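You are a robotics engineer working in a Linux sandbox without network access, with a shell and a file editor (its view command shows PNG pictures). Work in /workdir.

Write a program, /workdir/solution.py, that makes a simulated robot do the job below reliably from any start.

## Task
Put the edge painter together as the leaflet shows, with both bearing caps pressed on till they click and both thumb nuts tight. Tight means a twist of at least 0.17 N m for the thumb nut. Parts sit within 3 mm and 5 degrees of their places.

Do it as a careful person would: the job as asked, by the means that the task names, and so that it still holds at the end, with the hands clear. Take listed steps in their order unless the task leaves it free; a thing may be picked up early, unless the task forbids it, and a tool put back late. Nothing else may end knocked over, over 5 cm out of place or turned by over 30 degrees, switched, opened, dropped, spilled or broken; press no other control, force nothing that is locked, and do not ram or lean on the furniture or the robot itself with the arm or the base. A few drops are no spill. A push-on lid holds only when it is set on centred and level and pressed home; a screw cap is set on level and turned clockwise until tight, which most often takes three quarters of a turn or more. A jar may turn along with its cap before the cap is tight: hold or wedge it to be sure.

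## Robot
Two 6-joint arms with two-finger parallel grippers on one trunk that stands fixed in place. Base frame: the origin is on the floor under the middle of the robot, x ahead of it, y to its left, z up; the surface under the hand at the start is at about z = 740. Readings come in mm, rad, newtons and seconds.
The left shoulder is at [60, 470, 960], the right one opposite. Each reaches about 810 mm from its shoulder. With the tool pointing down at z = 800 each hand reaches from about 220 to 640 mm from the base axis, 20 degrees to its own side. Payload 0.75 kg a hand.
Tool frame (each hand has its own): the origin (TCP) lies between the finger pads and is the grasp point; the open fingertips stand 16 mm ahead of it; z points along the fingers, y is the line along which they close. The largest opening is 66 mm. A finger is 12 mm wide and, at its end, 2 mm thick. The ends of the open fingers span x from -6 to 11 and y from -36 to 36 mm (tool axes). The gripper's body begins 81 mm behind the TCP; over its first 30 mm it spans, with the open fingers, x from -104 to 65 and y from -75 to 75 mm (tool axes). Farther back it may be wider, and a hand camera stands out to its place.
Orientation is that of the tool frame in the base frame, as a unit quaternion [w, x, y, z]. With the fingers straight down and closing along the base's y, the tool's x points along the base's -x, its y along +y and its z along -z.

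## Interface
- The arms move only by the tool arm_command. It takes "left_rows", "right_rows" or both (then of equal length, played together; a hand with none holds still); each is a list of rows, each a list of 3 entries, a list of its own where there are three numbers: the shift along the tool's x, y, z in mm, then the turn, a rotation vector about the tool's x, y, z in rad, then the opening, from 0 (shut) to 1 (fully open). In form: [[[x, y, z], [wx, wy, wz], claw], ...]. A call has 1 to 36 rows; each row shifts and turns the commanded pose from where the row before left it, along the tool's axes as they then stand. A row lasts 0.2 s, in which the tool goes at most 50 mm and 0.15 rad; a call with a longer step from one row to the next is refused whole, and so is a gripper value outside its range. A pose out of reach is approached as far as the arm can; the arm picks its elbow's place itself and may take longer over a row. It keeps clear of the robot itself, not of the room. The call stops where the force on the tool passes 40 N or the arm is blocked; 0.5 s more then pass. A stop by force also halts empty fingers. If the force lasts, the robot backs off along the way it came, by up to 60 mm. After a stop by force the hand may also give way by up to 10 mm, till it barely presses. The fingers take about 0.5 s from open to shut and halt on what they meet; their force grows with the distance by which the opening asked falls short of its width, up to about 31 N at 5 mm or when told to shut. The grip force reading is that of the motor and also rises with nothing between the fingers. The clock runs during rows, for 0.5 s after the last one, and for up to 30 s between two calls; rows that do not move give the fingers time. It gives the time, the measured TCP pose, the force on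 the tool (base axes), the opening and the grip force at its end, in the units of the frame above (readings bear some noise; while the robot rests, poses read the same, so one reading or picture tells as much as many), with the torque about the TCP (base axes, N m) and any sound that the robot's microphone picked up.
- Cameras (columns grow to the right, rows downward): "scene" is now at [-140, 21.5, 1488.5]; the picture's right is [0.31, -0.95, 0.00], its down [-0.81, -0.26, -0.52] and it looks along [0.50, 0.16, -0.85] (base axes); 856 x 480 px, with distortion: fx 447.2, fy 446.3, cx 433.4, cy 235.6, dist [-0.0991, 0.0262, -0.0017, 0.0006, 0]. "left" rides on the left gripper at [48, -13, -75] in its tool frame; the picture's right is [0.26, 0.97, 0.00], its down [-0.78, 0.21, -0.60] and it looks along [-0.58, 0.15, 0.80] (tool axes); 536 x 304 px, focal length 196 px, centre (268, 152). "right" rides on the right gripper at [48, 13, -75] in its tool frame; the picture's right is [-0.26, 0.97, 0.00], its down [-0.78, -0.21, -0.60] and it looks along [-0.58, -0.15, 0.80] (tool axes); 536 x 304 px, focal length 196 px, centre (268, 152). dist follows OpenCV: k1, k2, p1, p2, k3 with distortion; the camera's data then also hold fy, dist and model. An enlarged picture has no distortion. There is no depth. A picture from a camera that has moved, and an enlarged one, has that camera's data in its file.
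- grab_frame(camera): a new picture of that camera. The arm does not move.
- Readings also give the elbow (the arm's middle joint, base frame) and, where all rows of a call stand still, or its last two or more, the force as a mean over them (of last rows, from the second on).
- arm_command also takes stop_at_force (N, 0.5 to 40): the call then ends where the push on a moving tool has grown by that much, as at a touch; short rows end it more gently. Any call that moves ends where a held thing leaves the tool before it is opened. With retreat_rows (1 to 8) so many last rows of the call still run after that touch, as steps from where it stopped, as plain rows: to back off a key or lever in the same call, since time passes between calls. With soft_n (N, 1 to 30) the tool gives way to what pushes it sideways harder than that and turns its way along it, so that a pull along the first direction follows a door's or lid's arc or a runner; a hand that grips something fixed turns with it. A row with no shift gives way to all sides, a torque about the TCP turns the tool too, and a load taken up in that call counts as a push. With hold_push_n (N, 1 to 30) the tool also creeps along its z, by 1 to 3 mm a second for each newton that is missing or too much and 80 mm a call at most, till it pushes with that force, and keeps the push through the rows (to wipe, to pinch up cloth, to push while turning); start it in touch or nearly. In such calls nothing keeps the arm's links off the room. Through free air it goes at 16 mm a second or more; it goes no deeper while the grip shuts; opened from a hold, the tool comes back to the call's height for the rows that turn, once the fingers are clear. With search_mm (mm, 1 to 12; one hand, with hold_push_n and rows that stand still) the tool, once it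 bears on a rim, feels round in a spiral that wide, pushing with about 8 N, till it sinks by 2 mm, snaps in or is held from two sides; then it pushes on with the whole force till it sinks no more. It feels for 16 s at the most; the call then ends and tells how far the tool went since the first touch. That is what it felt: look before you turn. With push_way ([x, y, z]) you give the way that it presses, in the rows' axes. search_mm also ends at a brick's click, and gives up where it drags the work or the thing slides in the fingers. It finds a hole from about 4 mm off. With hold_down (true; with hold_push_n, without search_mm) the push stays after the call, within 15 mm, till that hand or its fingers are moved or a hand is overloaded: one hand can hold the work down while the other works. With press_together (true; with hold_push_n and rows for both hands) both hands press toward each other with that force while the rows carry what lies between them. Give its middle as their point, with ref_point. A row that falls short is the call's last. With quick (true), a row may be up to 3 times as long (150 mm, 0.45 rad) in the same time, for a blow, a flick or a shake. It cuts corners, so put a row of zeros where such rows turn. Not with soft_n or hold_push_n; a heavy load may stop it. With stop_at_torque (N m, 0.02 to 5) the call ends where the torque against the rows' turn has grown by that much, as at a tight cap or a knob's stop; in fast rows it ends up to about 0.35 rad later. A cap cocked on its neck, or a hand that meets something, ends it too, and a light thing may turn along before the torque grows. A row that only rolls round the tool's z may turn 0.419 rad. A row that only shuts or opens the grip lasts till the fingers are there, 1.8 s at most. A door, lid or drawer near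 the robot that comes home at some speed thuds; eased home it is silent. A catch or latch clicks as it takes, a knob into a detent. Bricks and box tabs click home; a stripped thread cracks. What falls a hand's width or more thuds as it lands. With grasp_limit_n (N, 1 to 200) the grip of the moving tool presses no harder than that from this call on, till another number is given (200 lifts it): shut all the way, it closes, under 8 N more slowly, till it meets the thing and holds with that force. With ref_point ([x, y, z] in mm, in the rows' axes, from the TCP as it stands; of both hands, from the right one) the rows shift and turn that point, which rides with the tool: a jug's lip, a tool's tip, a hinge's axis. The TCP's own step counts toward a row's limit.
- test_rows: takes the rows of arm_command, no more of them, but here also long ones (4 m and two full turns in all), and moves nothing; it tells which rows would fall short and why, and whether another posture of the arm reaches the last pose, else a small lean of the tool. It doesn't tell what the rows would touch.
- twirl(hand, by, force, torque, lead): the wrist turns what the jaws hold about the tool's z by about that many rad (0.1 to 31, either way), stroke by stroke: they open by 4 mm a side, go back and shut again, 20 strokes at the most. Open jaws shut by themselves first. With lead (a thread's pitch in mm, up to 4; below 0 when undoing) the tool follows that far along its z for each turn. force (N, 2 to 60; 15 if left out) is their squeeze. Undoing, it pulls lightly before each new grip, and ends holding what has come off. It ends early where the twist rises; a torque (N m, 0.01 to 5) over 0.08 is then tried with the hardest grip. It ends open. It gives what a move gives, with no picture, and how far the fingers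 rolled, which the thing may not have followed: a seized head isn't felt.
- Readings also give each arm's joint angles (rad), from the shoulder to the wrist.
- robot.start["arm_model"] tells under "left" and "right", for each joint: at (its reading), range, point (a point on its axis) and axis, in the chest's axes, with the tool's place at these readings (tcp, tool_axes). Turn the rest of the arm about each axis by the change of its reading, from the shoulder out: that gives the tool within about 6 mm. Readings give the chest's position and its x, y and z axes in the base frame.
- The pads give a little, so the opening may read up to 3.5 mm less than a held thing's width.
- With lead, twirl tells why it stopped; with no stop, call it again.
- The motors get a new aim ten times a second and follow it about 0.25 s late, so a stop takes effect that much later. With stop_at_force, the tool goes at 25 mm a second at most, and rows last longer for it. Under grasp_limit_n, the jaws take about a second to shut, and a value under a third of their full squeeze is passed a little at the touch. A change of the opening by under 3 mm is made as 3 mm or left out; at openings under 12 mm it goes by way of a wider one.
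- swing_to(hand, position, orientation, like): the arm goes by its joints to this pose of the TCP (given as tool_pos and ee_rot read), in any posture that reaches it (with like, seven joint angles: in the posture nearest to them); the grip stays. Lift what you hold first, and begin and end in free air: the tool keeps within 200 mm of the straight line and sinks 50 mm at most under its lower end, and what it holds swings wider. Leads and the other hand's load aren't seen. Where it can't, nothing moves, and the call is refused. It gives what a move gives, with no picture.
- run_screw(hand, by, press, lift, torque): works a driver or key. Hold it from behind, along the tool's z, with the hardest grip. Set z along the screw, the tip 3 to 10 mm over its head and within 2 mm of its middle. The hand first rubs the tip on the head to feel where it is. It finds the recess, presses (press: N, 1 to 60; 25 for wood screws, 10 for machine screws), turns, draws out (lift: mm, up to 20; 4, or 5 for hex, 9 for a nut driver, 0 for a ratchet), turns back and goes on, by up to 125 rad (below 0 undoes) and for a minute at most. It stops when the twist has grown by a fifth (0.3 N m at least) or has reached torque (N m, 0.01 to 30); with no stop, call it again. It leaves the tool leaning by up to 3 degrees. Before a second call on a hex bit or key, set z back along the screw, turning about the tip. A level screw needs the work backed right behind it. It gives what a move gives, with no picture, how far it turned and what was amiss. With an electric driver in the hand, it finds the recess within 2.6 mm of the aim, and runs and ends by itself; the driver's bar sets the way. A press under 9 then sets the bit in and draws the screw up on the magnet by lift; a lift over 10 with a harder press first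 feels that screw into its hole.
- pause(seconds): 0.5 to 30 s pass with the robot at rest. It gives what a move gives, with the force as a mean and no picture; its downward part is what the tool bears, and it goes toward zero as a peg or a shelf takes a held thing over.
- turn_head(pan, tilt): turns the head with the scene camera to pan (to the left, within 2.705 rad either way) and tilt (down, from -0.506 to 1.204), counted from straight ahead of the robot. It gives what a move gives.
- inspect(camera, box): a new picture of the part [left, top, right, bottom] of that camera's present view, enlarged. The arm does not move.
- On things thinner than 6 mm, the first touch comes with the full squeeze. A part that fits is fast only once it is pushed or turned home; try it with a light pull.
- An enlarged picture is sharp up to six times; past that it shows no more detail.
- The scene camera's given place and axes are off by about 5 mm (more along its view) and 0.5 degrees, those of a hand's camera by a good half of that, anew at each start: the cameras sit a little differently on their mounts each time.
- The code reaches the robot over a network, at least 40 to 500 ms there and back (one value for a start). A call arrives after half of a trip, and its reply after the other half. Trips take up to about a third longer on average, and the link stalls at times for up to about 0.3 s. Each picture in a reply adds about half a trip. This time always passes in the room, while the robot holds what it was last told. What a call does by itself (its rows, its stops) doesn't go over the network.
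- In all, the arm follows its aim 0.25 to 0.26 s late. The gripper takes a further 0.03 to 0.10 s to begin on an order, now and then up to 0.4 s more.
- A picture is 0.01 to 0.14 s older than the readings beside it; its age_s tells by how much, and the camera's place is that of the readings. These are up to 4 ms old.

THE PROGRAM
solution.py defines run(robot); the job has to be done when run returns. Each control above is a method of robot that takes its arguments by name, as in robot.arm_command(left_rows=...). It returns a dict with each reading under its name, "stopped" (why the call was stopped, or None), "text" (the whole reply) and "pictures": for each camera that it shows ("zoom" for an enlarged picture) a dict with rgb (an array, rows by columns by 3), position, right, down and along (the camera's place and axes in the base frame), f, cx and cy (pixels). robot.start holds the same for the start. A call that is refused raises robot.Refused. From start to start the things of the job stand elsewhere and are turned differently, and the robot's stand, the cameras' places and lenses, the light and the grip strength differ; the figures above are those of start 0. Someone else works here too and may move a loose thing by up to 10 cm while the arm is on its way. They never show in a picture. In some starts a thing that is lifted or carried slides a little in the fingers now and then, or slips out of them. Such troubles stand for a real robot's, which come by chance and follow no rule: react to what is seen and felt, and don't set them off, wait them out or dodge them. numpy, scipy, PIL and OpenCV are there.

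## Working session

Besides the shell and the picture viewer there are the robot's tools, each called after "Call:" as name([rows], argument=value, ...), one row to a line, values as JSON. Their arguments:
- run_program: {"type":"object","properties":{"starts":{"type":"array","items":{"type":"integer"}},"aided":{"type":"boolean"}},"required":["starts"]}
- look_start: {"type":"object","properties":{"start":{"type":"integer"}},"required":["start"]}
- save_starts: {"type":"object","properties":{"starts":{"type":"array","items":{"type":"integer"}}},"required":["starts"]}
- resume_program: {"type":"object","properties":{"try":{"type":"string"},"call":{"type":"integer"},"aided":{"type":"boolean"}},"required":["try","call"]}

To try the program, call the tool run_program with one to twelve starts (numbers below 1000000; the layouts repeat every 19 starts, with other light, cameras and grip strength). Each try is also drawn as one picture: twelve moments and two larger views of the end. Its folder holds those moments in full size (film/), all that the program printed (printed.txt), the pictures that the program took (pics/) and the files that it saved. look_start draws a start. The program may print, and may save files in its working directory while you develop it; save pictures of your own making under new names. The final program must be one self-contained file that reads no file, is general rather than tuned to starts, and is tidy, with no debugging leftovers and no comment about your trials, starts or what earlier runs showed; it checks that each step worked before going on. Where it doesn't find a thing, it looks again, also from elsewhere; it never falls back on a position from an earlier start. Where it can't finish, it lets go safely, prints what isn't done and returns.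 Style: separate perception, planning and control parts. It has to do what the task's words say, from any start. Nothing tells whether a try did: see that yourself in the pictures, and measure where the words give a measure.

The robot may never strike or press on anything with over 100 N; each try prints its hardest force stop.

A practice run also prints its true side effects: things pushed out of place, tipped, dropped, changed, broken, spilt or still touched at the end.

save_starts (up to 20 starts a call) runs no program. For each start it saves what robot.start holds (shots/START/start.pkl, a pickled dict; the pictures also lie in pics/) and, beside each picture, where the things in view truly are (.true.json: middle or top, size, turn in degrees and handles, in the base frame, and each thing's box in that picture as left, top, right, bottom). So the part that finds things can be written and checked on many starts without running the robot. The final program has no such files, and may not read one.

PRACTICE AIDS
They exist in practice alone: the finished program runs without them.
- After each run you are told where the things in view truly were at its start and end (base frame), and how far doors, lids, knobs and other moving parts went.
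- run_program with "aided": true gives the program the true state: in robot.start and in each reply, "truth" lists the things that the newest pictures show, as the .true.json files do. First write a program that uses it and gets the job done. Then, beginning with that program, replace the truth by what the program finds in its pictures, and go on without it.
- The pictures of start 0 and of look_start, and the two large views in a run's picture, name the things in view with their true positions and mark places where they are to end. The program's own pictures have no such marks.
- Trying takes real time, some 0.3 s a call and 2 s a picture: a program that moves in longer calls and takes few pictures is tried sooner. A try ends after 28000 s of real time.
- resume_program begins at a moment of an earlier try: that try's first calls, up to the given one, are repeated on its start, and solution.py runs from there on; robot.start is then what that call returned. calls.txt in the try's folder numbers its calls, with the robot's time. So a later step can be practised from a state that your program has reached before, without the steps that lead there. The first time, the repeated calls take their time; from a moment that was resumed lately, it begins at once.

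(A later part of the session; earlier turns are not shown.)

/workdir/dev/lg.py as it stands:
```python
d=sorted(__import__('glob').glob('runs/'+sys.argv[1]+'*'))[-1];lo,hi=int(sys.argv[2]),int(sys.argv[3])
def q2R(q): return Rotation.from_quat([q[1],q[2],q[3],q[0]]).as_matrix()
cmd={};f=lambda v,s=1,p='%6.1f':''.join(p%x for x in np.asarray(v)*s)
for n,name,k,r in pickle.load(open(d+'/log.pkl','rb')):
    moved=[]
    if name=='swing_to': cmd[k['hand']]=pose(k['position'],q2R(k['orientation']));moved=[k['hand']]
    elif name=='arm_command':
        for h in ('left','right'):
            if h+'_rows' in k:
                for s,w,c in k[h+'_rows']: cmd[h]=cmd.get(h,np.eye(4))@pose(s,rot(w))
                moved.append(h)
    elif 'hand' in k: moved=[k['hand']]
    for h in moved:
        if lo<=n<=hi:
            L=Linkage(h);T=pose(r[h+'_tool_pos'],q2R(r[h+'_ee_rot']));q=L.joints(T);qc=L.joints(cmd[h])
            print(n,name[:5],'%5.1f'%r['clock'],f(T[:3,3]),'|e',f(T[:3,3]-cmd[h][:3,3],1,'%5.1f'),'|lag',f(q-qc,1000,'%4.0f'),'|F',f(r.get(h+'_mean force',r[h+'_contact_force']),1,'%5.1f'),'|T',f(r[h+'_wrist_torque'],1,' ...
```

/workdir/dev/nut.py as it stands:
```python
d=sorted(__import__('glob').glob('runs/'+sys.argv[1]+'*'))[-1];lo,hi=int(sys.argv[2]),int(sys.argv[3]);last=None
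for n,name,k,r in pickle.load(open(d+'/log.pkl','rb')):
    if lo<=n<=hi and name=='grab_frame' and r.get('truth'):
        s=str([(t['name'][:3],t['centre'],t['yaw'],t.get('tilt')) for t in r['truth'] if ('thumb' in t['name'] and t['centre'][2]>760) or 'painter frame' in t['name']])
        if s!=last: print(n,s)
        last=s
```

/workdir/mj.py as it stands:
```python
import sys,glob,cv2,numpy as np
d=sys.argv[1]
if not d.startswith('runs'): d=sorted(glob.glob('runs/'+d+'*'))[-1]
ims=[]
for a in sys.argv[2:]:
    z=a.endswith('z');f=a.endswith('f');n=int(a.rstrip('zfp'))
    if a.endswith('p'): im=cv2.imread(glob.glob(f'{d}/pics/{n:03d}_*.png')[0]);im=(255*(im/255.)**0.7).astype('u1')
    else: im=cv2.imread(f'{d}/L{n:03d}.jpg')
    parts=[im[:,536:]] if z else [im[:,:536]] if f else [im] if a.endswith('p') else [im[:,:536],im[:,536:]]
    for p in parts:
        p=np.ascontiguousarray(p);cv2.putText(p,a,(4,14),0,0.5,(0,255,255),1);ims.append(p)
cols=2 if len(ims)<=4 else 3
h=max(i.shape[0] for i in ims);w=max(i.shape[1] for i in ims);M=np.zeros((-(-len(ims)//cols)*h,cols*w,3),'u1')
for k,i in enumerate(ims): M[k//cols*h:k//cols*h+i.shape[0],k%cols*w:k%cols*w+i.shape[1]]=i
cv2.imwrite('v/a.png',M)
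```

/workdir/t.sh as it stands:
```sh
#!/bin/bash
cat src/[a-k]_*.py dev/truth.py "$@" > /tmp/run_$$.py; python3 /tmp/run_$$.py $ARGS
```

Call:
run_program(starts=[0,2,4,5,6,7,8,10], aided=true)

```text
start 0: the program ran to its end; ended at 1021 s after 760 calls; force stops 0; side effects: none; picture: runs/027_start0/film.png
truly, at the start (base frame, mm): edge painter frame middle [414.0, 89.0, 772.0], turned -171.0 degrees; paint trough middle [440.0, 307.0, 751.0], turned 124.0 degrees; paint roller middle [354.0, 273.0, 764.0], turned -74.0 degrees; paint wiper middle [287.0, 116.0, 751.0], turned 105.0 degrees; guide deck middle [456.0, -90.0, 748.0], turned -3.0 degrees; bearing cap middle [444.0, -234.0, 745.0], turned 29.0 degrees; bearing cap middle [236.0, 118.0, 745.0], turned -75.0 degrees; thumb nut middle [507.0, -7.0, 747.0], turned -14.0 degrees; thumb nut middle [347.0, -186.0, 747.0], turned -154.0 degrees; roller cradle middle [354.0, 272.0, 754.0], turned -74.0 degrees; oval turn lock middle [395.0, 395.0, 749.0], turned -90.0 degrees; knurled handle nut middle [320.0, 410.0, 748.0], turned -90.0 degrees; knurled handle nut middle [265.0, 410.0, 748.0], turned -90.0 degrees; case lid middle [390.0, -350.0, 767.0], turned 0.0 degrees; name card frame middle [480.0, 400.0, 744.0], turned -90.0 degrees; rivet cap middle [320.0, 471.0, 745.0], turned -90.0 degrees
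truly, at the end (base frame, mm): edge painter frame middle [417.0, 82.0, 772.0], turned -173.0 degrees; paint trough middle [416.0, 82.0, 763.0], turned -173.0 degrees; paint roller middle [417.0, 83.0, 779.0], turned -173.0 degrees; guide deck middle [416.0, 81.0, 798.0], turned 7.0 degrees; bearing cap middle [414.0, 105.0, 792.0], turned 7.0 degrees; bearing cap middle [420.0, 59.0, 792.0], turned 7.0 degrees; thumb nut middle [358.0, 47.0, 800.0], turned 20.0 degrees; thumb nut middle [475.0, 117.0, 800.0], turned 140.0 degrees; rivet cap middle [320.0, 471.0, 745.0], turned -90.0 degrees; knurled handle nut middle [320.0, 410.0, 748.0], turned -90.0 degrees; short divider middle [304.0, -590.0, 762.0], turned -90.0 degrees; strap keeper middle [385.0, 475.0, 744.0], turned -90.0 degrees; long divider middle [336.0, -590.0, 762.0], turned -90.0 degrees; rivet cap middle [320.0, 523.0, 745.0], turned -90.0 degrees; short divider middle [272.0, -590.0, 762.0], turned -90.0 degrees; rivet cap middle [265.0, 471.0, 745.0], turned -90.0 degrees
Trying again: the wiper is not where it was
The edge painter is put together.
calls 760 clock 1021 real 715

start 2: the program ran to its end; ended at 1002 s after 730 calls; force stops 0; side effects: none; picture: runs/027_start2/film.png
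truly, at the start (base frame, mm): edge painter frame middle [452.0, 70.0, 772.0], turned -166.0 degrees; paint trough middle [615.0, 10.0, 751.0], turned 76.0 degrees; paint roller middle [481.0, 184.0, 764.0], turned -108.0 degrees; paint wiper middle [388.0, -25.0, 751.0], turned 41.0 degrees; guide deck middle [538.0, -220.0, 748.0], turned 74.0 degrees; bearing cap middle [648.0, 116.0, 745.0], turned -170.0 degrees; bearing cap middle [495.0, -51.0, 745.0], turned 68.0 degrees; thumb nut middle [428.0, -109.0, 747.0], turned -104.0 degrees; thumb nut middle [445.0, -182.0, 747.0], turned -18.0 degrees; roller cradle middle [481.0, 183.0, 754.0], turned -108.0 degrees; knurled handle nut middle [365.0, 360.0, 748.0], turned -90.0 degrees; knurled handle nut middle [420.0, 360.0, 748.0], turned -90.0 degrees
truly, at the end (base frame, mm): edge painter frame middle [422.0, 76.0, 772.0], turned -165.0 degrees; paint trough middle [421.0, 77.0, 763.0], turned -165.0 degrees; paint roller middle [422.0, 77.0, 779.0], turned -164.0 degrees; guide deck middle [422.0, 76.0, 798.0], turned 15.0 degrees; bearing cap middle [428.0, 54.0, 792.0], turned -165.0 degrees; bearing cap middle [416.0, 99.0, 792.0], turned -165.0 degrees; thumb nut middle [369.0, 33.0, 800.0], turned -167.0 degrees; thumb nut middle [474.0, 120.0, 800.0], turned -39.0 degrees; rivet cap middle [365.0, 473.0, 745.0], turned -90.0 degrees; rivet cap middle [365.0, 421.0, 745.0], turned -90.0 degrees; rivet cap middle [365.0, 525.0, 745.0], turned -90.0 degrees; rivet cap middle [420.0, 473.0, 745.0], turned -90.0 degrees; rivet cap middle [420.0, 421.0, 745.0], turned -90.0 degrees; rivet cap middle [420.0, 525.0, 745.0], turned -90.0 degrees; knurled handle nut middle [365.0, 360.0, 748.0], turned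 -90.0 degrees; short divider middle [340.0, -640.0, 762.0], turned -90.0 degrees
The edge painter is put together.
calls 730 clock 1002 real 689

start 4: the program ran to its end; ended at 985 s after 679 calls; force stops 0; side effects: none; picture: runs/027_start4/film.png
truly, at the start (base frame, mm): edge painter frame middle [360.0, -153.0, 772.0], turned 175.0 degrees; paint trough middle [458.0, -35.0, 751.0], turned -133.0 degrees; paint roller middle [294.0, 78.0, 764.0], turned -66.0 degrees; paint wiper middle [335.0, -252.0, 751.0], turned -17.0 degrees; guide deck middle [514.0, -294.0, 748.0], turned 85.0 degrees; bearing cap middle [224.0, -65.0, 745.0], turned -116.0 degrees; bearing cap middle [411.0, 59.0, 745.0], turned 17.0 degrees; thumb nut middle [526.0, -165.0, 747.0], turned 116.0 degrees; thumb nut middle [485.0, 61.0, 747.0], turned 37.0 degrees; roller cradle middle [294.0, 77.0, 754.0], turned -66.0 degrees; oval turn lock middle [395.0, 245.0, 749.0], turned -90.0 degrees; case lid middle [390.0, -500.0, 767.0], turned 0.0 degrees; knurled handle nut middle [320.0, 260.0, 748.0], turned -90.0 degrees; knurled handle nut middle [265.0, 260.0, 748.0], turned -90.0 degrees; name card frame middle [480.0, 250.0, 744.0], turned -90.0 degrees; edge painter leaflet middle [703.0, -95.0, 873.0], turned -98.0 degrees
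truly, at the end (base frame, mm): edge painter frame middle [359.0, -160.0, 772.0], turned 171.0 degrees; paint trough middle [359.0, -159.0, 763.0], turned -9.0 degrees; paint roller middle [359.0, -160.0, 779.0], turned -9.0 degrees; paint wiper middle [333.0, -155.0, 775.0], turned -9.0 degrees; guide deck middle [359.0, -159.0, 798.0], turned 171.0 degrees; bearing cap middle [363.0, -136.0, 792.0], turned -9.0 degrees; bearing cap middle [356.0, -183.0, 792.0], turned -9.0 degrees; thumb nut middle [425.0, -142.0, 800.0], turned -150.0 degrees; thumb nut middle [294.0, -178.0, 800.0], turned 146.0 degrees; case lid middle [390.0, -500.0, 767.0], turned 0.0 degrees; rivet cap middle [320.0, 425.0, 745.0], turned -90.0 degrees; strap keeper middle [385.0, 405.0, 744.0], turned -90.0 degrees; rivet cap middle [265.0, 425.0, 745.0], turned -90.0 degrees; rivet cap middle [320.0, 373.0, 745.0], turned -90.0 degrees; rivet cap middle [265.0, 373.0, 745.0], turned -90.0 degrees; rolled handle middle [250.0, 620.0, 765.0], turned -90.0 degrees
Trying again: the thumb nut is not where it was
The edge painter is put together.
calls 679 clock 985 real 656

start 5: the program ran to its end; ended at 1228 s after 735 calls; force stops 0; side effects: none; picture: runs/027_start5/film.png
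truly, at the start (base frame, mm): edge painter frame middle [420.0, 11.0, 772.0], turned -170.0 degrees; paint trough middle [315.0, 189.0, 751.0], turned -17.0 degrees; paint roller middle [445.0, 188.0, 764.0], turned -104.0 degrees; paint wiper middle [540.0, 154.0, 751.0], turned 135.0 degrees; guide deck middle [394.0, -147.0, 748.0], turned -152.0 degrees; bearing cap middle [247.0, 142.0, 745.0], turned -113.0 degrees; bearing cap middle [548.0, -71.0, 745.0], turned -169.0 degrees; thumb nut middle [374.0, 95.0, 747.0], turned -84.0 degrees; thumb nut middle [259.0, 58.0, 747.0], turned 8.0 degrees; roller cradle middle [444.0, 187.0, 754.0], turned -104.0 degrees; oval turn lock middle [395.0, 345.0, 749.0], turned -90.0 degrees; knurled handle nut middle [320.0, 360.0, 748.0], turned -90.0 degrees; knurled handle nut middle [265.0, 360.0, 748.0], turned -90.0 degrees; name card frame middle [480.0, 350.0, 744.0], turned -90.0 degrees; edge painter leaflet middle [677.0, 85.0, 873.0], turned -90.0 degrees; rivet cap middle [320.0, 421.0, 745.0], turned -90.0 degrees
truly, at the end (base frame, mm): edge painter frame middle [358.0, 2.0, 772.0], turned -172.0 degrees; paint roller middle [359.0, 1.0, 779.0], turned 8.0 degrees; guide deck middle [359.0, 1.0, 798.0], turned 8.0 degrees; bearing cap middle [355.0, 25.0, 792.0], turned -172.0 degrees; bearing cap middle [362.0, -22.0, 792.0], turned 8.0 degrees; thumb nut middle [416.0, 38.0, 800.0], turned -117.0 degrees; thumb nut middle [301.0, -35.0, 800.0], turned 39.0 degrees; case lid middle [390.0, -400.0, 767.0], turned 0.0 degrees; rivet cap middle [320.0, 473.0, 745.0], turned -90.0 degrees; rivet cap middle [320.0, 421.0, 745.0], turned -90.0 degrees; rivet cap middle [320.0, 525.0, 745.0], turned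 -90.0 degrees; strap keeper middle [385.0, 505.0, 744.0], turned -90.0 degrees; strap keeper middle [385.0, 425.0, 744.0], turned -90.0 degrees; rivet cap middle [265.0, 473.0, 745.0], turned -90.0 degrees; rivet cap middle [265.0, 421.0, 745.0], turned -90.0 degrees; rivet cap middle [265.0, 525.0, 745.0], turned -90.0 degrees
Trying again: the bearing cap slipped out of the fingers
The edge painter is put together.
calls 735 clock 1228 real 758

start 6: the program ran to its end; ended at 964 s after 689 calls; force stops 0; side effects: none; picture: runs/027_start6/film.png
truly, at the start (base frame, mm): edge painter frame middle [433.0, 16.0, 772.0], turned 91.0 degrees; paint trough middle [544.0, 237.0, 751.0], turned -132.0 degrees; paint roller middle [407.0, 181.0, 764.0], turned -98.0 degrees; paint wiper middle [514.0, 166.0, 751.0], turned 123.0 degrees; guide deck middle [360.0, -209.0, 748.0], turned 105.0 degrees; bearing cap middle [261.0, -119.0, 745.0], turned -143.0 degrees; bearing cap middle [546.0, -6.0, 745.0], turned -11.0 degrees; thumb nut middle [478.0, -128.0, 747.0], turned 90.0 degrees; thumb nut middle [226.0, -43.0, 747.0], turned 121.0 degrees; roller cradle middle [407.0, 181.0, 754.0], turned -98.0 degrees; case lid middle [390.0, -400.0, 767.0], turned 0.0 degrees; knurled handle nut middle [265.0, 360.0, 748.0], turned -90.0 degrees; knurled handle nut middle [320.0, 360.0, 748.0], turned -90.0 degrees; oval turn lock middle [395.0, 345.0, 749.0], turned -90.0 degrees; edge painter leaflet middle [700.0, -82.0, 873.0], turned -97.0 degrees; rivet cap middle [265.0, 421.0, 745.0], turned -90.0 degrees
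truly, at the end (base frame, mm): edge painter frame middle [328.0, 26.0, 772.0], turned 94.0 degrees; paint trough middle [327.0, 27.0, 763.0], turned -86.0 degrees; paint roller middle [327.0, 26.0, 779.0], turned -86.0 degrees; paint wiper middle [326.0, 53.0, 775.0], turned 94.0 degrees; guide deck middle [328.0, 27.0, 798.0], turned 94.0 degrees; bearing cap middle [351.0, 28.0, 792.0], turned 94.0 degrees; bearing cap middle [304.0, 25.0, 792.0], turned 93.0 degrees; thumb nut middle [360.0, -34.0, 800.0], turned 170.0 degrees; thumb nut middle [296.0, 86.0, 800.0], turned -162.0 degrees; case lid middle [390.0, -400.0, 767.0], turned 0.0 degrees; rivet cap middle [320.0, 473.0, 745.0], turned -90.0 degrees; rivet cap middle [320.0, 421.0, 745.0], turned -90.0 degrees; rivet cap middle [320.0, 525.0, 745.0], turned -90.0 degrees; rivet cap middle [265.0, 473.0, 745.0], turned -90.0 degrees; strap keeper middle [385.0, 505.0, 744.0], turned -90.0 degrees; strap keeper middle [385.0, 425.0, 744.0], turned -90.0 degrees
The edge painter is put together.
calls 689 clock 964 real 662

start 7: the program ran to its end; ended at 1239 s after 712 calls; force stops 0; side effects: none; picture: runs/027_start7/film.png
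truly, at the start (base frame, mm): edge painter frame middle [379.0, 19.0, 772.0], turned 56.0 degrees; paint trough middle [407.0, 226.0, 751.0], turned 134.0 degrees; paint roller middle [295.0, 156.0, 764.0], turned -85.0 degrees; paint wiper middle [489.0, 166.0, 751.0], turned -18.0 degrees; guide deck middle [440.0, -233.0, 748.0], turned 102.0 degrees; bearing cap middle [527.0, -47.0, 745.0], turned 76.0 degrees; bearing cap middle [490.0, -95.0, 745.0], turned -155.0 degrees; thumb nut middle [355.0, -293.0, 747.0], turned 134.0 degrees; thumb nut middle [289.0, -124.0, 747.0], turned -167.0 degrees; roller cradle middle [295.0, 155.0, 754.0], turned -85.0 degrees; case lid middle [390.0, -400.0, 767.0], turned 0.0 degrees; knurled handle nut middle [265.0, 360.0, 748.0], turned -90.0 degrees; knurled handle nut middle [320.0, 360.0, 748.0], turned -90.0 degrees; oval turn lock middle [395.0, 345.0, 749.0], turned -90.0 degrees
truly, at the end (base frame, mm): edge painter frame middle [343.0, -32.0, 772.0], turned 61.0 degrees; paint trough middle [343.0, -32.0, 763.0], turned 61.0 degrees; paint roller middle [343.0, -32.0, 779.0], turned 62.0 degrees; paint wiper middle [357.0, -8.0, 775.0], turned 61.0 degrees; guide deck middle [343.0, -32.0, 798.0], turned -118.0 degrees; bearing cap middle [364.0, -43.0, 792.0], turned 61.0 degrees; bearing cap middle [322.0, -21.0, 792.0], turned -119.0 degrees; thumb nut middle [359.0, -72.0, 759.0], turned 62.0 degrees; thumb nut middle [289.0, -124.0, 747.0], turned -167.0 degrees; case lid middle [390.0, -400.0, 767.0], turned 0.0 degrees; rivet cap middle [320.0, 473.0, 745.0], turned -90.0 degrees; rivet cap middle [320.0, 421.0, 745.0], turned -90.0 degrees; rivet cap middle [320.0, 525.0, 745.0], turned -90.0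 degrees; rivet cap middle [265.0, 473.0, 745.0], turned -90.0 degrees; strap keeper middle [385.0, 505.0, 744.0], turned -90.0 degrees; strap keeper middle [385.0, 425.0, 744.0], turned -90.0 degrees
Trying again: the trough does not go into its place
Trying again: the fingers missed the thumb nut on its stud
Trying again: stopped in row 6 (right hand): the arm was blocked; the commanded pose is now the measured one
Trying again: the frame is not where it was
Trying again: the thumb nut does not sit in its place
Trying again: there is no way to move the thumb nut
Trying again: there is no way to move the thumb nut
Trying again: there is no way to move the thumb nut
Trying again: there is no way to move the thumb nut
Giving up: there is no way to move the thumb nut
Not done: thumb nut, thumb nut
calls 712 clock 1236 real 917

start 8: the program ran to its end; ended at 1169 s after 788 calls; force stops 0; side effects: none; picture: runs/027_start8/film.png
truly, at the start (base frame, mm): edge painter frame middle [405.0, 63.0, 772.0], turned -91.0 degrees; paint trough middle [509.0, -13.0, 751.0], turned -63.0 degrees; paint roller middle [288.0, 198.0, 764.0], turned -83.0 degrees; paint wiper middle [294.0, 82.0, 751.0], turned -66.0 degrees; guide deck middle [454.0, -170.0, 748.0], turned -60.0 degrees; bearing cap middle [390.0, 252.0, 745.0], turned -116.0 degrees; bearing cap middle [499.0, 230.0, 745.0], turned -40.0 degrees; thumb nut middle [232.0, 31.0, 747.0], turned 163.0 degrees; thumb nut middle [236.0, -206.0, 747.0], turned 51.0 degrees; roller cradle middle [288.0, 197.0, 754.0], turned -83.0 degrees; case lid middle [390.0, -350.0, 767.0], turned 0.0 degrees; oval turn lock middle [395.0, 395.0, 749.0], turned -90.0 degrees; knurled handle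 nut middle [320.0, 410.0, 748.0], turned -90.0 degrees; name card frame middle [480.0, 400.0, 744.0], turned -90.0 degrees; knurled handle nut middle [265.0, 410.0, 748.0], turned -90.0 degrees; edge painter leaflet middle [684.0, 82.0, 873.0], turned -88.0 degrees
truly, at the end (base frame, mm): edge painter frame middle [388.0, 57.0, 772.0], turned -108.0 degrees; paint trough middle [388.0, 57.0, 763.0], turned 72.0 degrees; paint roller middle [387.0, 57.0, 779.0], turned 73.0 degrees; paint wiper middle [397.0, 82.0, 775.0], turned -108.0 degrees; guide deck middle [387.0, 56.0, 798.0], turned 72.0 degrees; bearing cap middle [410.0, 49.0, 792.0], turned 72.0 degrees; bearing cap middle [366.0, 64.0, 792.0], turned -108.0 degrees; thumb nut middle [381.0, 124.0, 800.0], turned 166.0 degrees; thumb nut middle [396.0, -11.0, 800.0], turned 117.0 degrees; rivet cap middle [320.0, 471.0, 745.0], turned -90.0 degrees; rivet cap middle [320.0, 523.0, 745.0], turned -90.0 degrees; knurled handle nut middle [320.0, 410.0, 748.0], turned -90.0 degrees; rivet cap middle [265.0, 471.0, 745.0], turned -90.0 degrees; strap keeper middle [385.0, 475.0, 744.0], turned -90.0 degrees; rivet cap middle [265.0, 523.0, 745.0], turned -90.0 degrees; knurled handle nut middle [265.0, 410.0, 748.0], turned -90.0 degrees
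The edge painter is put together.
calls 788 clock 1168 real 749

start 10: the program ran to its end; ended at 1020 s after 734 calls; force stops 0; side effects: none; picture: runs/027_start10/film.png
truly, at the start (base frame, mm): edge painter frame middle [515.0, 9.0, 772.0], turned 16.0 degrees; paint trough middle [443.0, 175.0, 751.0], turned -28.0 degrees; paint roller middle [289.0, 130.0, 764.0], turned -98.0 degrees; paint wiper middle [312.0, -109.0, 751.0], turned 130.0 degrees; guide deck middle [477.0, -131.0, 748.0], turned -15.0 degrees; bearing cap middle [331.0, 55.0, 745.0], turned -32.0 degrees; bearing cap middle [282.0, -189.0, 745.0], turned -32.0 degrees; thumb nut middle [504.0, -243.0, 747.0], turned 131.0 degrees; thumb nut middle [373.0, -34.0, 747.0], turned -72.0 degrees; roller cradle middle [289.0, 130.0, 754.0], turned -98.0 degrees; case lid middle [440.0, -400.0, 767.0], turned 0.0 degrees; knurled handle nut middle [370.0, 360.0, 748.0], turned -90.0 degrees; knurled handle nut middle [315.0, 360.0, 748.0], turned -90.0 degrees; oval turn lock middle [445.0, 345.0, 749.0], turned -90.0 degrees; name card frame middle [530.0, 350.0, 744.0], turned -90.0 degrees; rivet cap middle [370.0, 421.0, 745.0], turned -90.0 degrees
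truly, at the end (base frame, mm): edge painter frame middle [365.0, -16.0, 772.0], turned 6.0 degrees; paint trough middle [365.0, -15.0, 763.0], turned -174.0 degrees; paint roller middle [365.0, -15.0, 779.0], turned 6.0 degrees; paint wiper middle [338.0, -18.0, 775.0], turned 5.0 degrees; guide deck middle [365.0, -16.0, 798.0], turned 6.0 degrees; bearing cap middle [362.0, 8.0, 792.0], turned -174.0 degrees; bearing cap middle [367.0, -39.0, 792.0], turned -173.0 degrees; thumb nut middle [424.0, 19.0, 800.0], turned 90.0 degrees; thumb nut middle [306.0, -50.0, 800.0], turned -146.0 degrees; rivet cap middle [315.0, 473.0, 745.0], turned -90.0 degrees; rivet cap middle [370.0, 473.0, 745.0], turned -90.0 degrees; rivet cap middle [315.0, 421.0, 745.0], turned -90.0 degrees; rivet cap middle [370.0, 421.0, 745.0], turned -90.0 degrees; rivet cap middle [315.0, 525.0, 745.0], turned -90.0 degrees; rivet cap middle [370.0, 525.0, 745.0], turned -90.0 degrees; case lid middle [440.0, -400.0, 767.0], turned 0.0 degrees
The edge painter is put together.
calls 734 clock 1020 real 690
```

```bash
cd /workdir; grep -E "TROUBLE|EXTRA|Error|final yaw" runs/027*/notes.txt | grep -vE "torque grew|'snap'" | cut -c1-200
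```

```text
runs/027_start0/notes.txt:99 TROUBLE the wiper is not where it was
runs/027_start0/notes.txt:592   final yaw ([414.0, 86.0], -169.0, [193.0])
runs/027_start0/notes.txt:756   final yaw ([417.0, 82.0], -173.0, [193.0, 313.0])
runs/027_start10/notes.txt:565   final yaw ([365.0, -16.0], 7.0, [207.0])
runs/027_start10/notes.txt:730   final yaw ([365.0, -16.0], 6.0, [84.0, 208.0])
runs/027_start2/notes.txt:567   final yaw ([421.0, 77.0], -164.0, [358.0])
runs/027_start2/notes.txt:726   final yaw ([422.0, 76.0], -165.0, [358.0, 126.0])
runs/027_start4/notes.txt:523   final yaw ([358.0, -154.0], 176.0, [335.0])
runs/027_start4/notes.txt:531 TROUBLE the thumb nut is not where it was
runs/027_start4/notes.txt:674   final yaw ([359.0, -160.0], 171.0, [39.0, 335.0])
runs/027_start5/notes.txt:313 EXTRA arm_command stopped in row 5 (left hand): the held thing left the tool; the commanded pose is now the measured one {}
runs/027_start5/notes.txt:314 TROUBLE the bearing cap slipped out of the fingers
runs/027_start5/notes.txt:582   final yaw ([360.0, 5.0], -173.0, [54.0])
runs/027_start5/notes.txt:731   final yaw ([358.0, 2.0], -172.0, [55.0, 211.0])
runs/027_start6/notes.txt:545   final yaw ([329.0, 23.0], 93.0, [77.0])
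runs/027_start6/notes.txt:685   final yaw ([328.0, 26.0], 94.0, [76.0, 104.0])
runs/027_start7/notes.txt:148 TROUBLE the trough does not go into its place
runs/027_start7/notes.txt:556 TROUBLE the fingers missed the thumb nut on its stud
runs/027_start7/notes.txt:558 EXTRA arm_command stopped in row 6 (right hand): the arm was blocked; the commanded pose is now the measured one {}
runs/027_start7/notes.txt:559 TROUBLE stopped in row 6 (right hand): the arm was blocked; the commanded pose is now the measured one
runs/027_start7/notes.txt:599 TROUBLE the frame is not where it was
runs/027_start7/notes.txt:648 TROUBLE the thumb nut does not sit in its place
runs/027_start7/notes.txt:702 TROUBLE there is no way to move the thumb nut
runs/027_start7/notes.txt:708 TROUBLE there is no way to move the thumb nut
runs/027_start7/notes.txt:710 TROUBLE there is no way to move the thumb nut
runs/027_start7/notes.txt:712 TROUBLE there is no way to move the thumb nut
runs/027_start8/notes.txt:596   final yaw ([387.0, 59.0], -108.0, [274.0])
runs/027_start8/notes.txt:783   final yaw ([388.0, 57.0], -108.0, [274.0, 225.0])
```

```bash
cd /workdir && grep -vE " look |guess|found|mount|STATE|measured" runs/027_start7/notes.txt | awk '($1>=55 && $1<=175) || ($1>=490 && $1<=702)' | cut -c1-140
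```

```text
56 MOVE frame left w57 lean 7>7 skew 0 [383.  18.] -> [323.   3.] 
67 lined up 3 0.85 5.16
69 settled [1.3 -1.1 -0.4 | -0.0 -0.2 -0.2]
70   shut 56.70 33.10
76 dragged [20.6 9.3 0.1 | 0.2 0.1 -0.8]
80 MOVE trough left w56 lean 0>0 skew 0 [410. 226.] -> [343.  12.] seat
86 lined up 0 0.21 6.62
88 settled [0.8 -0.4 1.0 | -0.2 0.0 0.0]
89   shut 54.90 33.40
91 hold trough [0.1 0.1 0.1 | -0.0 -0.1 0.1] 0.83 480
96 hold trough [0.1 -0.0 0.0 | -0.1 0.1 -0.0] 0.83 480
99 hold trough [-0.0 0.0 -0.1 | -0.0 0.0 -0.0] 0.84 480
103 lined up 4 0.44 6.85
105 lowered trough [-0.1 -1.6 1.0 | 0.2 -0.2 -0.2]
106 rubbed [0.7 -2.7 0.9 | 0.2 -0.5 -0.1]
107 rubbed [0.9 -2.7 0.7 | -0.0 -0.0 0.0]
108 rubbed [1.1 -3.4 0.3 | -0.1 -0.3 -0.2]
112 hold trough [-0.2 -0.0 -0.2 | 0.0 -0.8 -0.0] 0.83 482
113 lined up 1 0.54 5.42
115 lowered trough [1.0 -1.0 0.6 | -0.2 -0.4 0.1]
116 rubbed [1.6 -2.2 0.5 | -0.2 -0.7 -0.0]
117 rubbed [1.4 -1.8 0.6 | -0.3 -0.3 0.1]
118 rubbed [1.7 -3.0 0.4 | -0.6 -0.4 0.3]
122 hold trough [-0.1 -0.0 -0.0 | 0.1 -0.6 0.0] 0.83 482
128 lined up 6 0.86 9.43
130 lowered trough [0.9 -1.4 1.0 | 0.3 0.0 -0.1]
131 rubbed [1.5 -3.0 0.8 | 0.2 -0.3 -0.1]
132 rubbed [0.9 -2.0 0.4 | 0.2 0.3 0.1]
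133 rubbed [1.4 -3.3 0.3 | -0.1 -0.0 0.1]
137 hold trough [-0.2 0.0 -0.1 | 0.1 -1.1 -0.0] 0.83 480
143 lined up 6 0.59 11.14
145 lowered trough [1.8 -2.3 0.6 | -0.6 -0.9 -0.0]
146 rubbed [1.8 -2.7 0.5 | -0.6 -1.0 -0.1]
147 rubbed [1.3 -2.3 0.4 | -0.5 -0.7 0.2]
148 rubbed [1.4 -3.1 0.3 | -0.6 -0.6 0.1]
148 TROUBLE the trough does not go into its place
154 MOVE trough left w56 lean 0>0 skew 0 [410. 225.] -> [344.  12.] seat
157 hold trough [-0.3 -0.1 3.5 | 0.2 -1.4 0.1] 0.83 482
160 hold trough [-0.0 0.1 -0.1 | 0.1 -0.0 0.0] 0.82 482
164 lined up 4 0.32 7.59
166 lowered trough [0.4 -1.1 0.9 | -0.4 -0.2 0.2]
167 rubbed [0.4 -1.3 0.9 | -0.1 -0.0 0.2]
168 rubbed [0.7 -1.1 0.9 | -0.1 0.1 0.5]
169 rubbed [0.1 0.4 -7.8 | 0.2 0.3 0.4]
172 lowered trough [-0.3 0.2 0.4 | -0.0 -0.0 -0.0]
490 hold thumb nut [-1.0 -0.2 0.0 | 0.9 -1.4 0.0] 0.80 238
494 hold thumb nut [0.0 0.1 0.0 | 0.1 -0.3 -0.0] 0.82 238
497 hold thumb nut [0.1 -0.1 0.0 | -0.1 -0.0 -0.0] 0.81 238
505 lined up 8 0.91 9.42
507 lowered thumb nut [0.0 -0.5 -4.3 | -0.5 0.8 -0.1]
509 lowered thumb nut [0.2 -0.2 0.1 | -0.6 0.8 -0.1]
514 seated thumb nut [-0.6 0.1 1.5 | -0.3 -0.9 -0.4] 0.79 334
522 seated thumb nut [0.0 0.1 -0.0 | 0.8 2.0 -0.0] 0.77 298
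522 lined up 0 0.51 1.44
523 at nut [0.1 1.5 1.5 | 0.3 -0.1 0.3] 6.25
524   shut 20.30 33.10
524   yaw ([340.0, 14.0], 55.0, [86.0])
525 stroke False 2.64 -0.00 20.30
529 seated thumb nut [0.4 -0.1 0.8 | 0.7 1.8 0.4] 0.76 302
530 lined up 1 0.59 3.38
533 lined up 2 0.36 5.79
535 settled [0.4 1.0 2.2 | 0.3 0.3 -0.3]
540 lined up 3 0.53 5.64
542 settled [-0.3 -1.0 -1.6 | -0.1 0.2 -0.4]
543 at nut [-0.2 -0.8 -1.5 | -0.1 0.2 -0.4] 6.17
544   shut 20.30 32.70
544   yaw ([340.0, 13.0], 55.0, [142.0])
545 stroke False 2.65 0.04 20.30
549 sought frame [0.0 -0.2 0.0 | 0.0 0.1 0.3] 0.56 1127
549 seated thumb nut [-0.5 -0.2 0.6 | -1.5 0.3 0.2] 0.20 320
550 lined up 1 0.56 4.01
552 lined up 1 0.95 4.42
554 settled [0.1 0.3 0.5 | -0.0 0.2 -0.7]
555 at nut [-0.1 0.3 0.4 | -0.1 0.3 -1.1] 5.33
556   shut 4.90 33.20
556 TROUBLE the fingers missed the thumb nut on its stud
566 survey misses frame 0.38 1468
596 seated thumb nut [0.0 0.0 -0.0 | 0.0 -0.0 -0.0] 0.00 0
599 sought frame [-0.2 -0.1 -0.2 | -0.2 -0.1 0.5] 0.48 1114
599 TROUBLE the frame is not where it was
642 seated thumb nut [0.0 -0.0 0.0 | 0.0 0.0 0.0] 0.00 0
645 sought frame [0.2 0.0 -0.1 | -0.1 0.1 0.1] 0.57 1456
645 seated thumb nut [-0.3 0.1 0.3 | 0.2 -0.3 0.1] 0.20 358
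648 seated thumb nut [-0.2 -0.7 0.6 | 0.4 0.8 -0.0] 0.23 222
648 TROUBLE the thumb nut does not sit in its place
702 TROUBLE there is no way to move the thumb nut
```

```bash
cd /workdir && ARGS="027_start7 97 118" ./t.sh dev/lg.py; ARGS="027_start7 505 558" ./t.sh dev/lg.py;  ARGS="027_start7 505 566" ./t.sh dev/nut.py; python3 mj.py 027_start7 514z 522z 529z 549z 549f 99z
```

```text
97 arm_c 150.1  341.0   8.2 816.5 |e  -0.4  3.0 -5.4 |lag   -2   7   5   0   1  -1 |F   0.4 -0.6  0.0 |T   0.05  0.03  0.01 |g 54.9 
100 arm_c 151.8  340.9   8.5 816.1 |e  -2.3  6.7-14.2 |lag   -2  19  13  -1   1   1 |F  -1.2  1.8 -0.1 |T   0.02  0.00  0.01 |g 54.9 
101 arm_c 152.7  341.2   7.0 816.6 |e  -2.5  6.2-19.0 |lag   -2  29  10  -1  -2  -1 |F   1.5 -1.3 -0.2 |T   0.06  0.04 -0.01 |g 54.9 
102 arm_c 153.5  340.3   8.7 816.5 |e  -2.1  6.0-14.1 |lag   -3  19  14   0  -3  -6 |F  -1.7  3.5 -0.5 |T  -0.01 -0.03 -0.02 |g 54.9 
103 arm_c 154.3  340.7   6.6 818.4 |e  -2.9  5.9-17.6 |lag   -1  30   4  -1   7  -5 |F  -1.5  2.5 -0.8 |T  -0.05 -0.05 -0.01 |g 54.9 
104 arm_c 155.1  340.6   6.2 818.5 |e  -2.2  3.1 -7.9 |lag   -0  10   9   2  -2  -1 |F  -1.4  0.7 -1.4 |T   0.00 -0.02  0.04 |g 54.9 
105 arm_c 156.8  339.8   7.1 812.5 |e  -0.9  0.6  1.7 |lag    0  -6   6   1   0  -3 |F  -3.5  4.7  6.8 |T  -0.16 -0.08 -0.02 |g 54.9 
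106 arm_c 159.6  340.7   5.9 812.4 |e   0.0 -0.6  1.6 |lag    2  -1  -5  -5   5   4 |F  -0.2  0.3 10.6 |T  -0.06 -0.02 -0.04 |g 54.9 
107 arm_c 162.4  340.9   5.9 812.4 |e   0.2 -0.6  1.6 |lag   -2  -1  -4   6   3  -0 |F  -1.2  1.5  8.3 |T  -0.01 -0.05 -0.01 |g 54.9 
108 arm_c 165.3  341.0   5.1 811.9 |e   0.3 -1.4  1.1 |lag    1   0  -4   0  -0   0 |F  -1.3 -0.2 11.4 |T  -0.02 -0.05 -0.03 |g 54.9 
109 arm_c 166.1  341.2   5.0 813.5 |e  -3.9  5.9-22.3 |lag    1  39   3  -2   4  -0 |F  -2.2  1.2 -0.9 |T   0.15  0.10  0.07 |g 54.9 
110 arm_c 167.1  341.0   6.1 816.3 |e  -4.1  5.1-27.9 |lag    2  52  -1  -2   1   2 |F   3.0 -4.6 -0.8 |T   0.05 -0.03  0.00 |g 54.9 
113 arm_c 168.8  341.3   7.4 817.1 |e  -2.8  3.6-13.3 |lag    1  20   8   1  -3   1 |F  -1.8  3.1  0.4 |T  -0.04 -0.06 -0.01 |g 54.9 
114 arm_c 169.6  341.4   7.3 816.8 |e  -2.0  3.3 -8.1 |lag    0  11   8  -1  -0  -1 |F  -2.5  3.2  0.9 |T   0.03 -0.02  0.01 |g 54.9 
115 arm_c 171.0  341.0   7.6 812.3 |e  -0.4  0.4  1.7 |lag    0  -5   4   0   0  -2 |F  -3.0  3.0  8.3 |T  -0.01 -0.04 -0.01 |g 54.9 
116 arm_c 173.8  341.6   6.3 812.2 |e   0.2 -0.9  1.6 |lag    3  -0  -6  -6   5   1 |F  -1.9  1.6  8.2 |T  -0.16 -0.12  0.01 |g 54.9 
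117 arm_c 176.7  341.4   6.9 812.3 |e  -0.0 -0.3  1.7 |lag   -0  -1  -4   1   6  -2 |F  -0.9  0.1 10.5 |T   0.04 -0.08  0.01 |g 54.9 
118 arm_c 179.5  341.7   5.6 812.0 |e   0.3 -1.6  1.4 |lag   -0  -1  -3   3  -3  -1 |F  -1.6  2.1  9.1 |T  -0.03 -0.12 -0.01 |g 54.9 
505 arm_c 669.0  333.9 -53.4 833.0 |e  -1.4 -7.7-17.5 |lag   -5  31   7  -1   7  -1 |F  -1.5 -1.8 -1.8 |T   0.07 -0.04  0.02 |g 20.6 
506 arm_c 669.9  334.0 -53.2 833.2 |e  -1.5 -3.0 -6.5 |lag   -0  10   6  -2   1  -1 |F   0.5 -0.8  0.0 |T  -0.08  0.00  0.02 |g 20.6 
507 arm_c 671.5  332.2 -55.1 819.5 |e  -0.8 -1.2 -2.8 |lag    1   3   4  -2  -2   1 |F  -0.1 -0.1  0.9 |T   0.04 -0.02  0.00 |g 20.6 
508 arm_c 672.3  332.3 -55.0 819.2 |e  -1.5 -3.2 -7.0 |lag   -0  11   6  -2  -0   1 |F  -1.0 -2.5 -0.4 |T   0.15 -0.04 -0.03 |g 20.6 
509 arm_c 673.6  332.3 -55.0 818.2 |e  -0.0 -1.0  1.5 |lag   -1  -6   5  -1   0  -0 |F  -2.5 -2.3  6.1 |T  -0.02 -0.09  0.05 |g 20.6 
510 arm_c 674.4  332.2 -55.0 818.2 |e  -2.9 -5.3-15.1 |lag   -0  26   8  -1  -1  -1 |F  -0.8 -0.8 -0.3 |T   0.00  0.03  0.00 |g 20.6 
511 arm_c 676.0  331.8 -55.5 818.7 |e  -3.3 -5.8-14.6 |lag   -0  26   7  -1   6  -2 |F  -0.9 -1.6 -1.2 |T   0.02 -0.05  0.01 |g 35.7 
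512 arm_c 677.7  332.9 -54.8 854.0 |e  -5.8 -6.5-27.6 |lag    3  48  13  -0   2  -1 |F  -0.6  0.6 -1.9 |T   0.07 -0.02 -0.05 |g 35.7 
515 arm_c 684.3  328.8 -59.5 840.2 |e  -0.9 -2.0 -3.2 |lag    0   3   7  -3  -3   5 |F  -1.3 -0.9  0.8 |T   0.06 -0.05 -0.01 |g 30.8 
518 arm_c 686.3  329.9 -56.9 819.5 |e   0.0 -0.8 -1.6 |lag    0   6  -5  -3   7   7 |F   0.9  1.4  2.2 |T  -0.06  0.01  0.01 |g 30.8 
519 arm_c 687.3  329.8 -57.1 819.1 |e  -0.1 -1.0 -2.0 |lag   -0   7  -5  -2   8   6 |F   0.3  0.6  1.3 |T  -0.08  0.02  0.03 |g 30.8 
520 arm_c 688.3  329.6 -57.2 818.9 |e  -0.3 -1.1 -2.2 |lag    0   6  -4  -2   7   4 |F   0.5  1.6  1.8 |T  -0.08  0.00  0.00 |g 30.8 
523 arm_c 689.9  329.6 -57.2 818.5 |e  -3.1 -4.6-14.6 |lag    1  27   5  -2   1  -1 |F  -0.7 -3.0 -1.2 |T   0.08 -0.03  0.00 |g 30.8 
524 arm_c 691.1  329.9 -57.1 818.7 |e  -2.8 -4.5-14.4 |lag    1  27   3  -2   2  -1 |F  -1.1 -1.2 -0.2 |T   0.01  0.00  0.00 |g 20.3 
525 arm_c 698.9  330.5 -56.5 819.7 |e  -3.8 -2.9-13.4 |lag    3  28  -1   1   6  -2 |F  -1.4  0.0  0.0 |T  -0.01 -0.02  0.00 |g 20.3 
526 arm_c 700.0  330.7 -56.3 819.7 |e  -3.6 -2.7-13.4 |lag    3  27  -1   1   4   6 |F   0.4  0.7 -0.4 |T  -0.04  0.06 -0.02 |g 31.1 
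527 arm_c 703.6  331.7 -56.6 820.0 |e  -2.6 -3.0-13.1 |lag    1  27  -0   0   3   2 |F  -0.2  0.0 -0.3 |T   0.00 -0.01  0.02 |g 31.1 
530 arm_c 705.2  330.6 -57.5 820.1 |e   0.1 -5.0-11.7 |lag   -5  21   5  -2  -2  -6 |F  -1.0 -2.0  0.1 |T   0.06 -0.06 -0.01 |g 31.1 
531 arm_c 706.5  330.4 -55.7 822.0 |e  -2.4 -4.6-22.6 |lag   -2  49  -7   3   7  -0 |F   2.2  3.8 -1.6 |T  -0.08  0.02  0.02 |g 31.1 
532 arm_c 707.3  331.5 -57.8 822.3 |e  -2.4 -3.4-11.7 |lag    1  21   5  -1  -1   3 |F  -0.7 -1.0 -0.8 |T   0.03 -0.02  0.03 |g 31.1 
533 arm_c 708.1  330.6 -57.4 822.5 |e  -1.0 -6.9-17.0 |lag   -6  32   4   1   4  -1 |F   0.3  0.0 -1.9 |T  -0.07 -0.01 -0.01 |g 31.1 
534 arm_c 709.0  330.8 -56.9 822.7 |e  -0.9 -2.8 -5.9 |lag   -1   9   5  -0  -0  -0 |F   0.2 -0.5  0.3 |T  -0.07  0.02 -0.01 |g 31.1 
535 arm_c 710.2  329.9 -57.4 818.9 |e  -0.6 -1.5 -1.8 |lag   -1   1   4   1  -0  -0 |F  -0.2 -0.3  1.3 |T  -0.06  0.06 -0.01 |g 31.1 
536 arm_c 711.1  328.1 -56.4 818.8 |e  -3.9 -4.9-21.4 |lag    2  43   0  -1   3   5 |F   1.1  2.3 -2.0 |T   0.04 -0.03  0.01 |g 31.1 
537 arm_c 712.1  328.3 -56.4 822.1 |e  -3.9 -5.3-22.5 |lag    0  46  -2   2   7   7 |F   2.9  4.4 -0.6 |T  -0.02  0.04 -0.02 |g 31.1 
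538 arm_c 712.9  329.0 -56.0 822.2 |e  -5.0 -3.1-11.7 |lag    6  20   7  -2   2   9 |F   0.1 -0.3  0.5 |T  -0.02  0.02 -0.03 |g 31.1 
539 arm_c 713.8  329.5 -56.3 822.0 |e  -5.4 -3.8-17.4 |lag    5  31   8   1  -2   5 |F   1.6  2.7 -0.6 |T  -0.09  0.05  0.04 |g 31.1 
540 arm_c 714.6  330.7 -57.5 822.3 |e  -3.3 -3.0-11.6 |lag    2  21   4  -0   1   3 |F  -0.4 -1.1  0.0 |T   0.06 -0.09  0.01 |g 31.1 
541 arm_c 715.4  331.0 -57.1 822.3 |e  -1.0 -2.8 -6.2 |lag   -1  10   5  -0  -0  -1 |F   0.1 -0.6  0.6 |T  -0.04 -0.04 -0.04 |g 31.1 
542 arm_c 716.7  329.2 -59.5 815.2 |e  -1.7 -3.4 -5.6 |lag   -0   7   7  -1   1   6 |F  -3.0 -4.5  0.4 |T   0.08 -0.05 -0.03 |g 31.1 
543 arm_c 717.5  329.2 -59.4 815.2 |e  -2.6 -5.2-14.4 |lag   -0  26   6  -2   1  -0 |F  -0.7 -1.0 -0.5 |T   0.02  0.03 -0.01 |g 31.1 
544 arm_c 718.7  328.7 -58.7 815.3 |e  -3.1 -4.5-14.3 |lag    1  26   5  -1   0  -2 |F  -0.8 -1.1 -0.2 |T   0.08 -0.02 -0.01 |g 20.3 
545 arm_c 726.7  334.4 -57.7 821.1 |e   1.0 -2.5 -8.6 |lag   -4  19  -2  -1  -1   1 |F   0.6  0.3  5.1 |T   0.05 -0.02  0.04 |g 20.3 
546 arm_c 728.0  334.2 -57.9 820.9 |e   0.8 -2.7 -8.8 |lag   -5  19  -2   1   0   2 |F   1.2  1.4  0.7 |T  -0.04  0.00  0.02 |g 31.5 
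547 arm_c 731.6  333.5 -58.3 819.9 |e   0.1 -3.1 -9.8 |lag   -3  21  -2  -0   1   7 |F   1.1  0.2 -0.4 |T   0.04 -0.09 -0.04 |g 31.5 
550 arm_c 734.0  330.4 -57.6 819.8 |e  -0.7 -4.6-11.9 |lag   -4  22   4  -1  -1   9 |F  -0.3 -0.5 -0.6 |T   0.02 -0.04  0.00 |g 31.5 
551 arm_c 735.1  330.4 -57.2 819.9 |e  -3.7 -4.6-22.9 |lag    1  50  -6   1   8  12 |F   2.2  3.3 -0.2 |T  -0.09  0.02  0.00 |g 31.5 
552 arm_c 735.9  330.2 -58.7 820.1 |e  -4.0 -3.5-11.8 |lag    3  21   5  -1   3  10 |F  -1.0 -4.0 -0.9 |T   0.06 -0.03  0.02 |g 31.5 
553 arm_c 736.8  330.5 -58.4 820.3 |e  -1.1 -2.9 -5.9 |lag   -0  10   4  -3   2   6 |F  -1.4 -0.8  1.2 |T  -0.07  0.01  0.03 |g 31.5 
554 arm_c 738.0  330.1 -58.9 816.3 |e  -0.5 -1.9 -3.4 |lag   -1   4   5  -1  -3   8 |F  -0.1 -0.2  1.0 |T   0.00  0.01  0.00 |g 31.5 
555 arm_c 738.8  329.9 -58.9 816.1 |e  -2.9 -5.3-14.7 |lag   -0  26   6  -2   2   9 |F  -1.5 -1.6 -0.3 |T   0.02  0.03  0.01 |g 31.5 
556 arm_c 740.1  329.7 -58.5 816.3 |e  -3.1 -4.9-14.5 |lag    1  27   5  -2   3  10 |F  -0.8 -2.0  0.2 |T   0.13  0.01  0.03 |g 4.9 
557 arm_c 741.5  326.2 -62.6 822.3 |e  -8.5-11.7-51.8 |lag    1  96  16   2  -7   5 |F   1.3  5.2-14.5 |T   0.07 -0.06  0.03 |g 4.9 
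558 arm_c 743.3  340.4-101.5 820.5 |e -34.3294.1-213.6 |lag  683 776-391  -5-223-1885 |F  -1.2 -7.1 -4.8 |T  -0.03  0.07 -0.09 |g 5.2 stopped in row 6 (right hand): the arm was blocked; the comm
513 [('edg', [340.0, 14.0, 772.0], 55.0, 0), ('thu', [327.0, -53.0, 806.0], 141.0, 0)]
528 [('edg', [340.0, 14.0, 772.0], 55.0, 0), ('thu', [327.0, -53.0, 806.0], -164.0, 0)]
548 [('edg', [340.0, 13.0, 772.0], 55.0, 0)]
565 [('edg', [343.0, -32.0, 772.0], 61.0, 0)]
```

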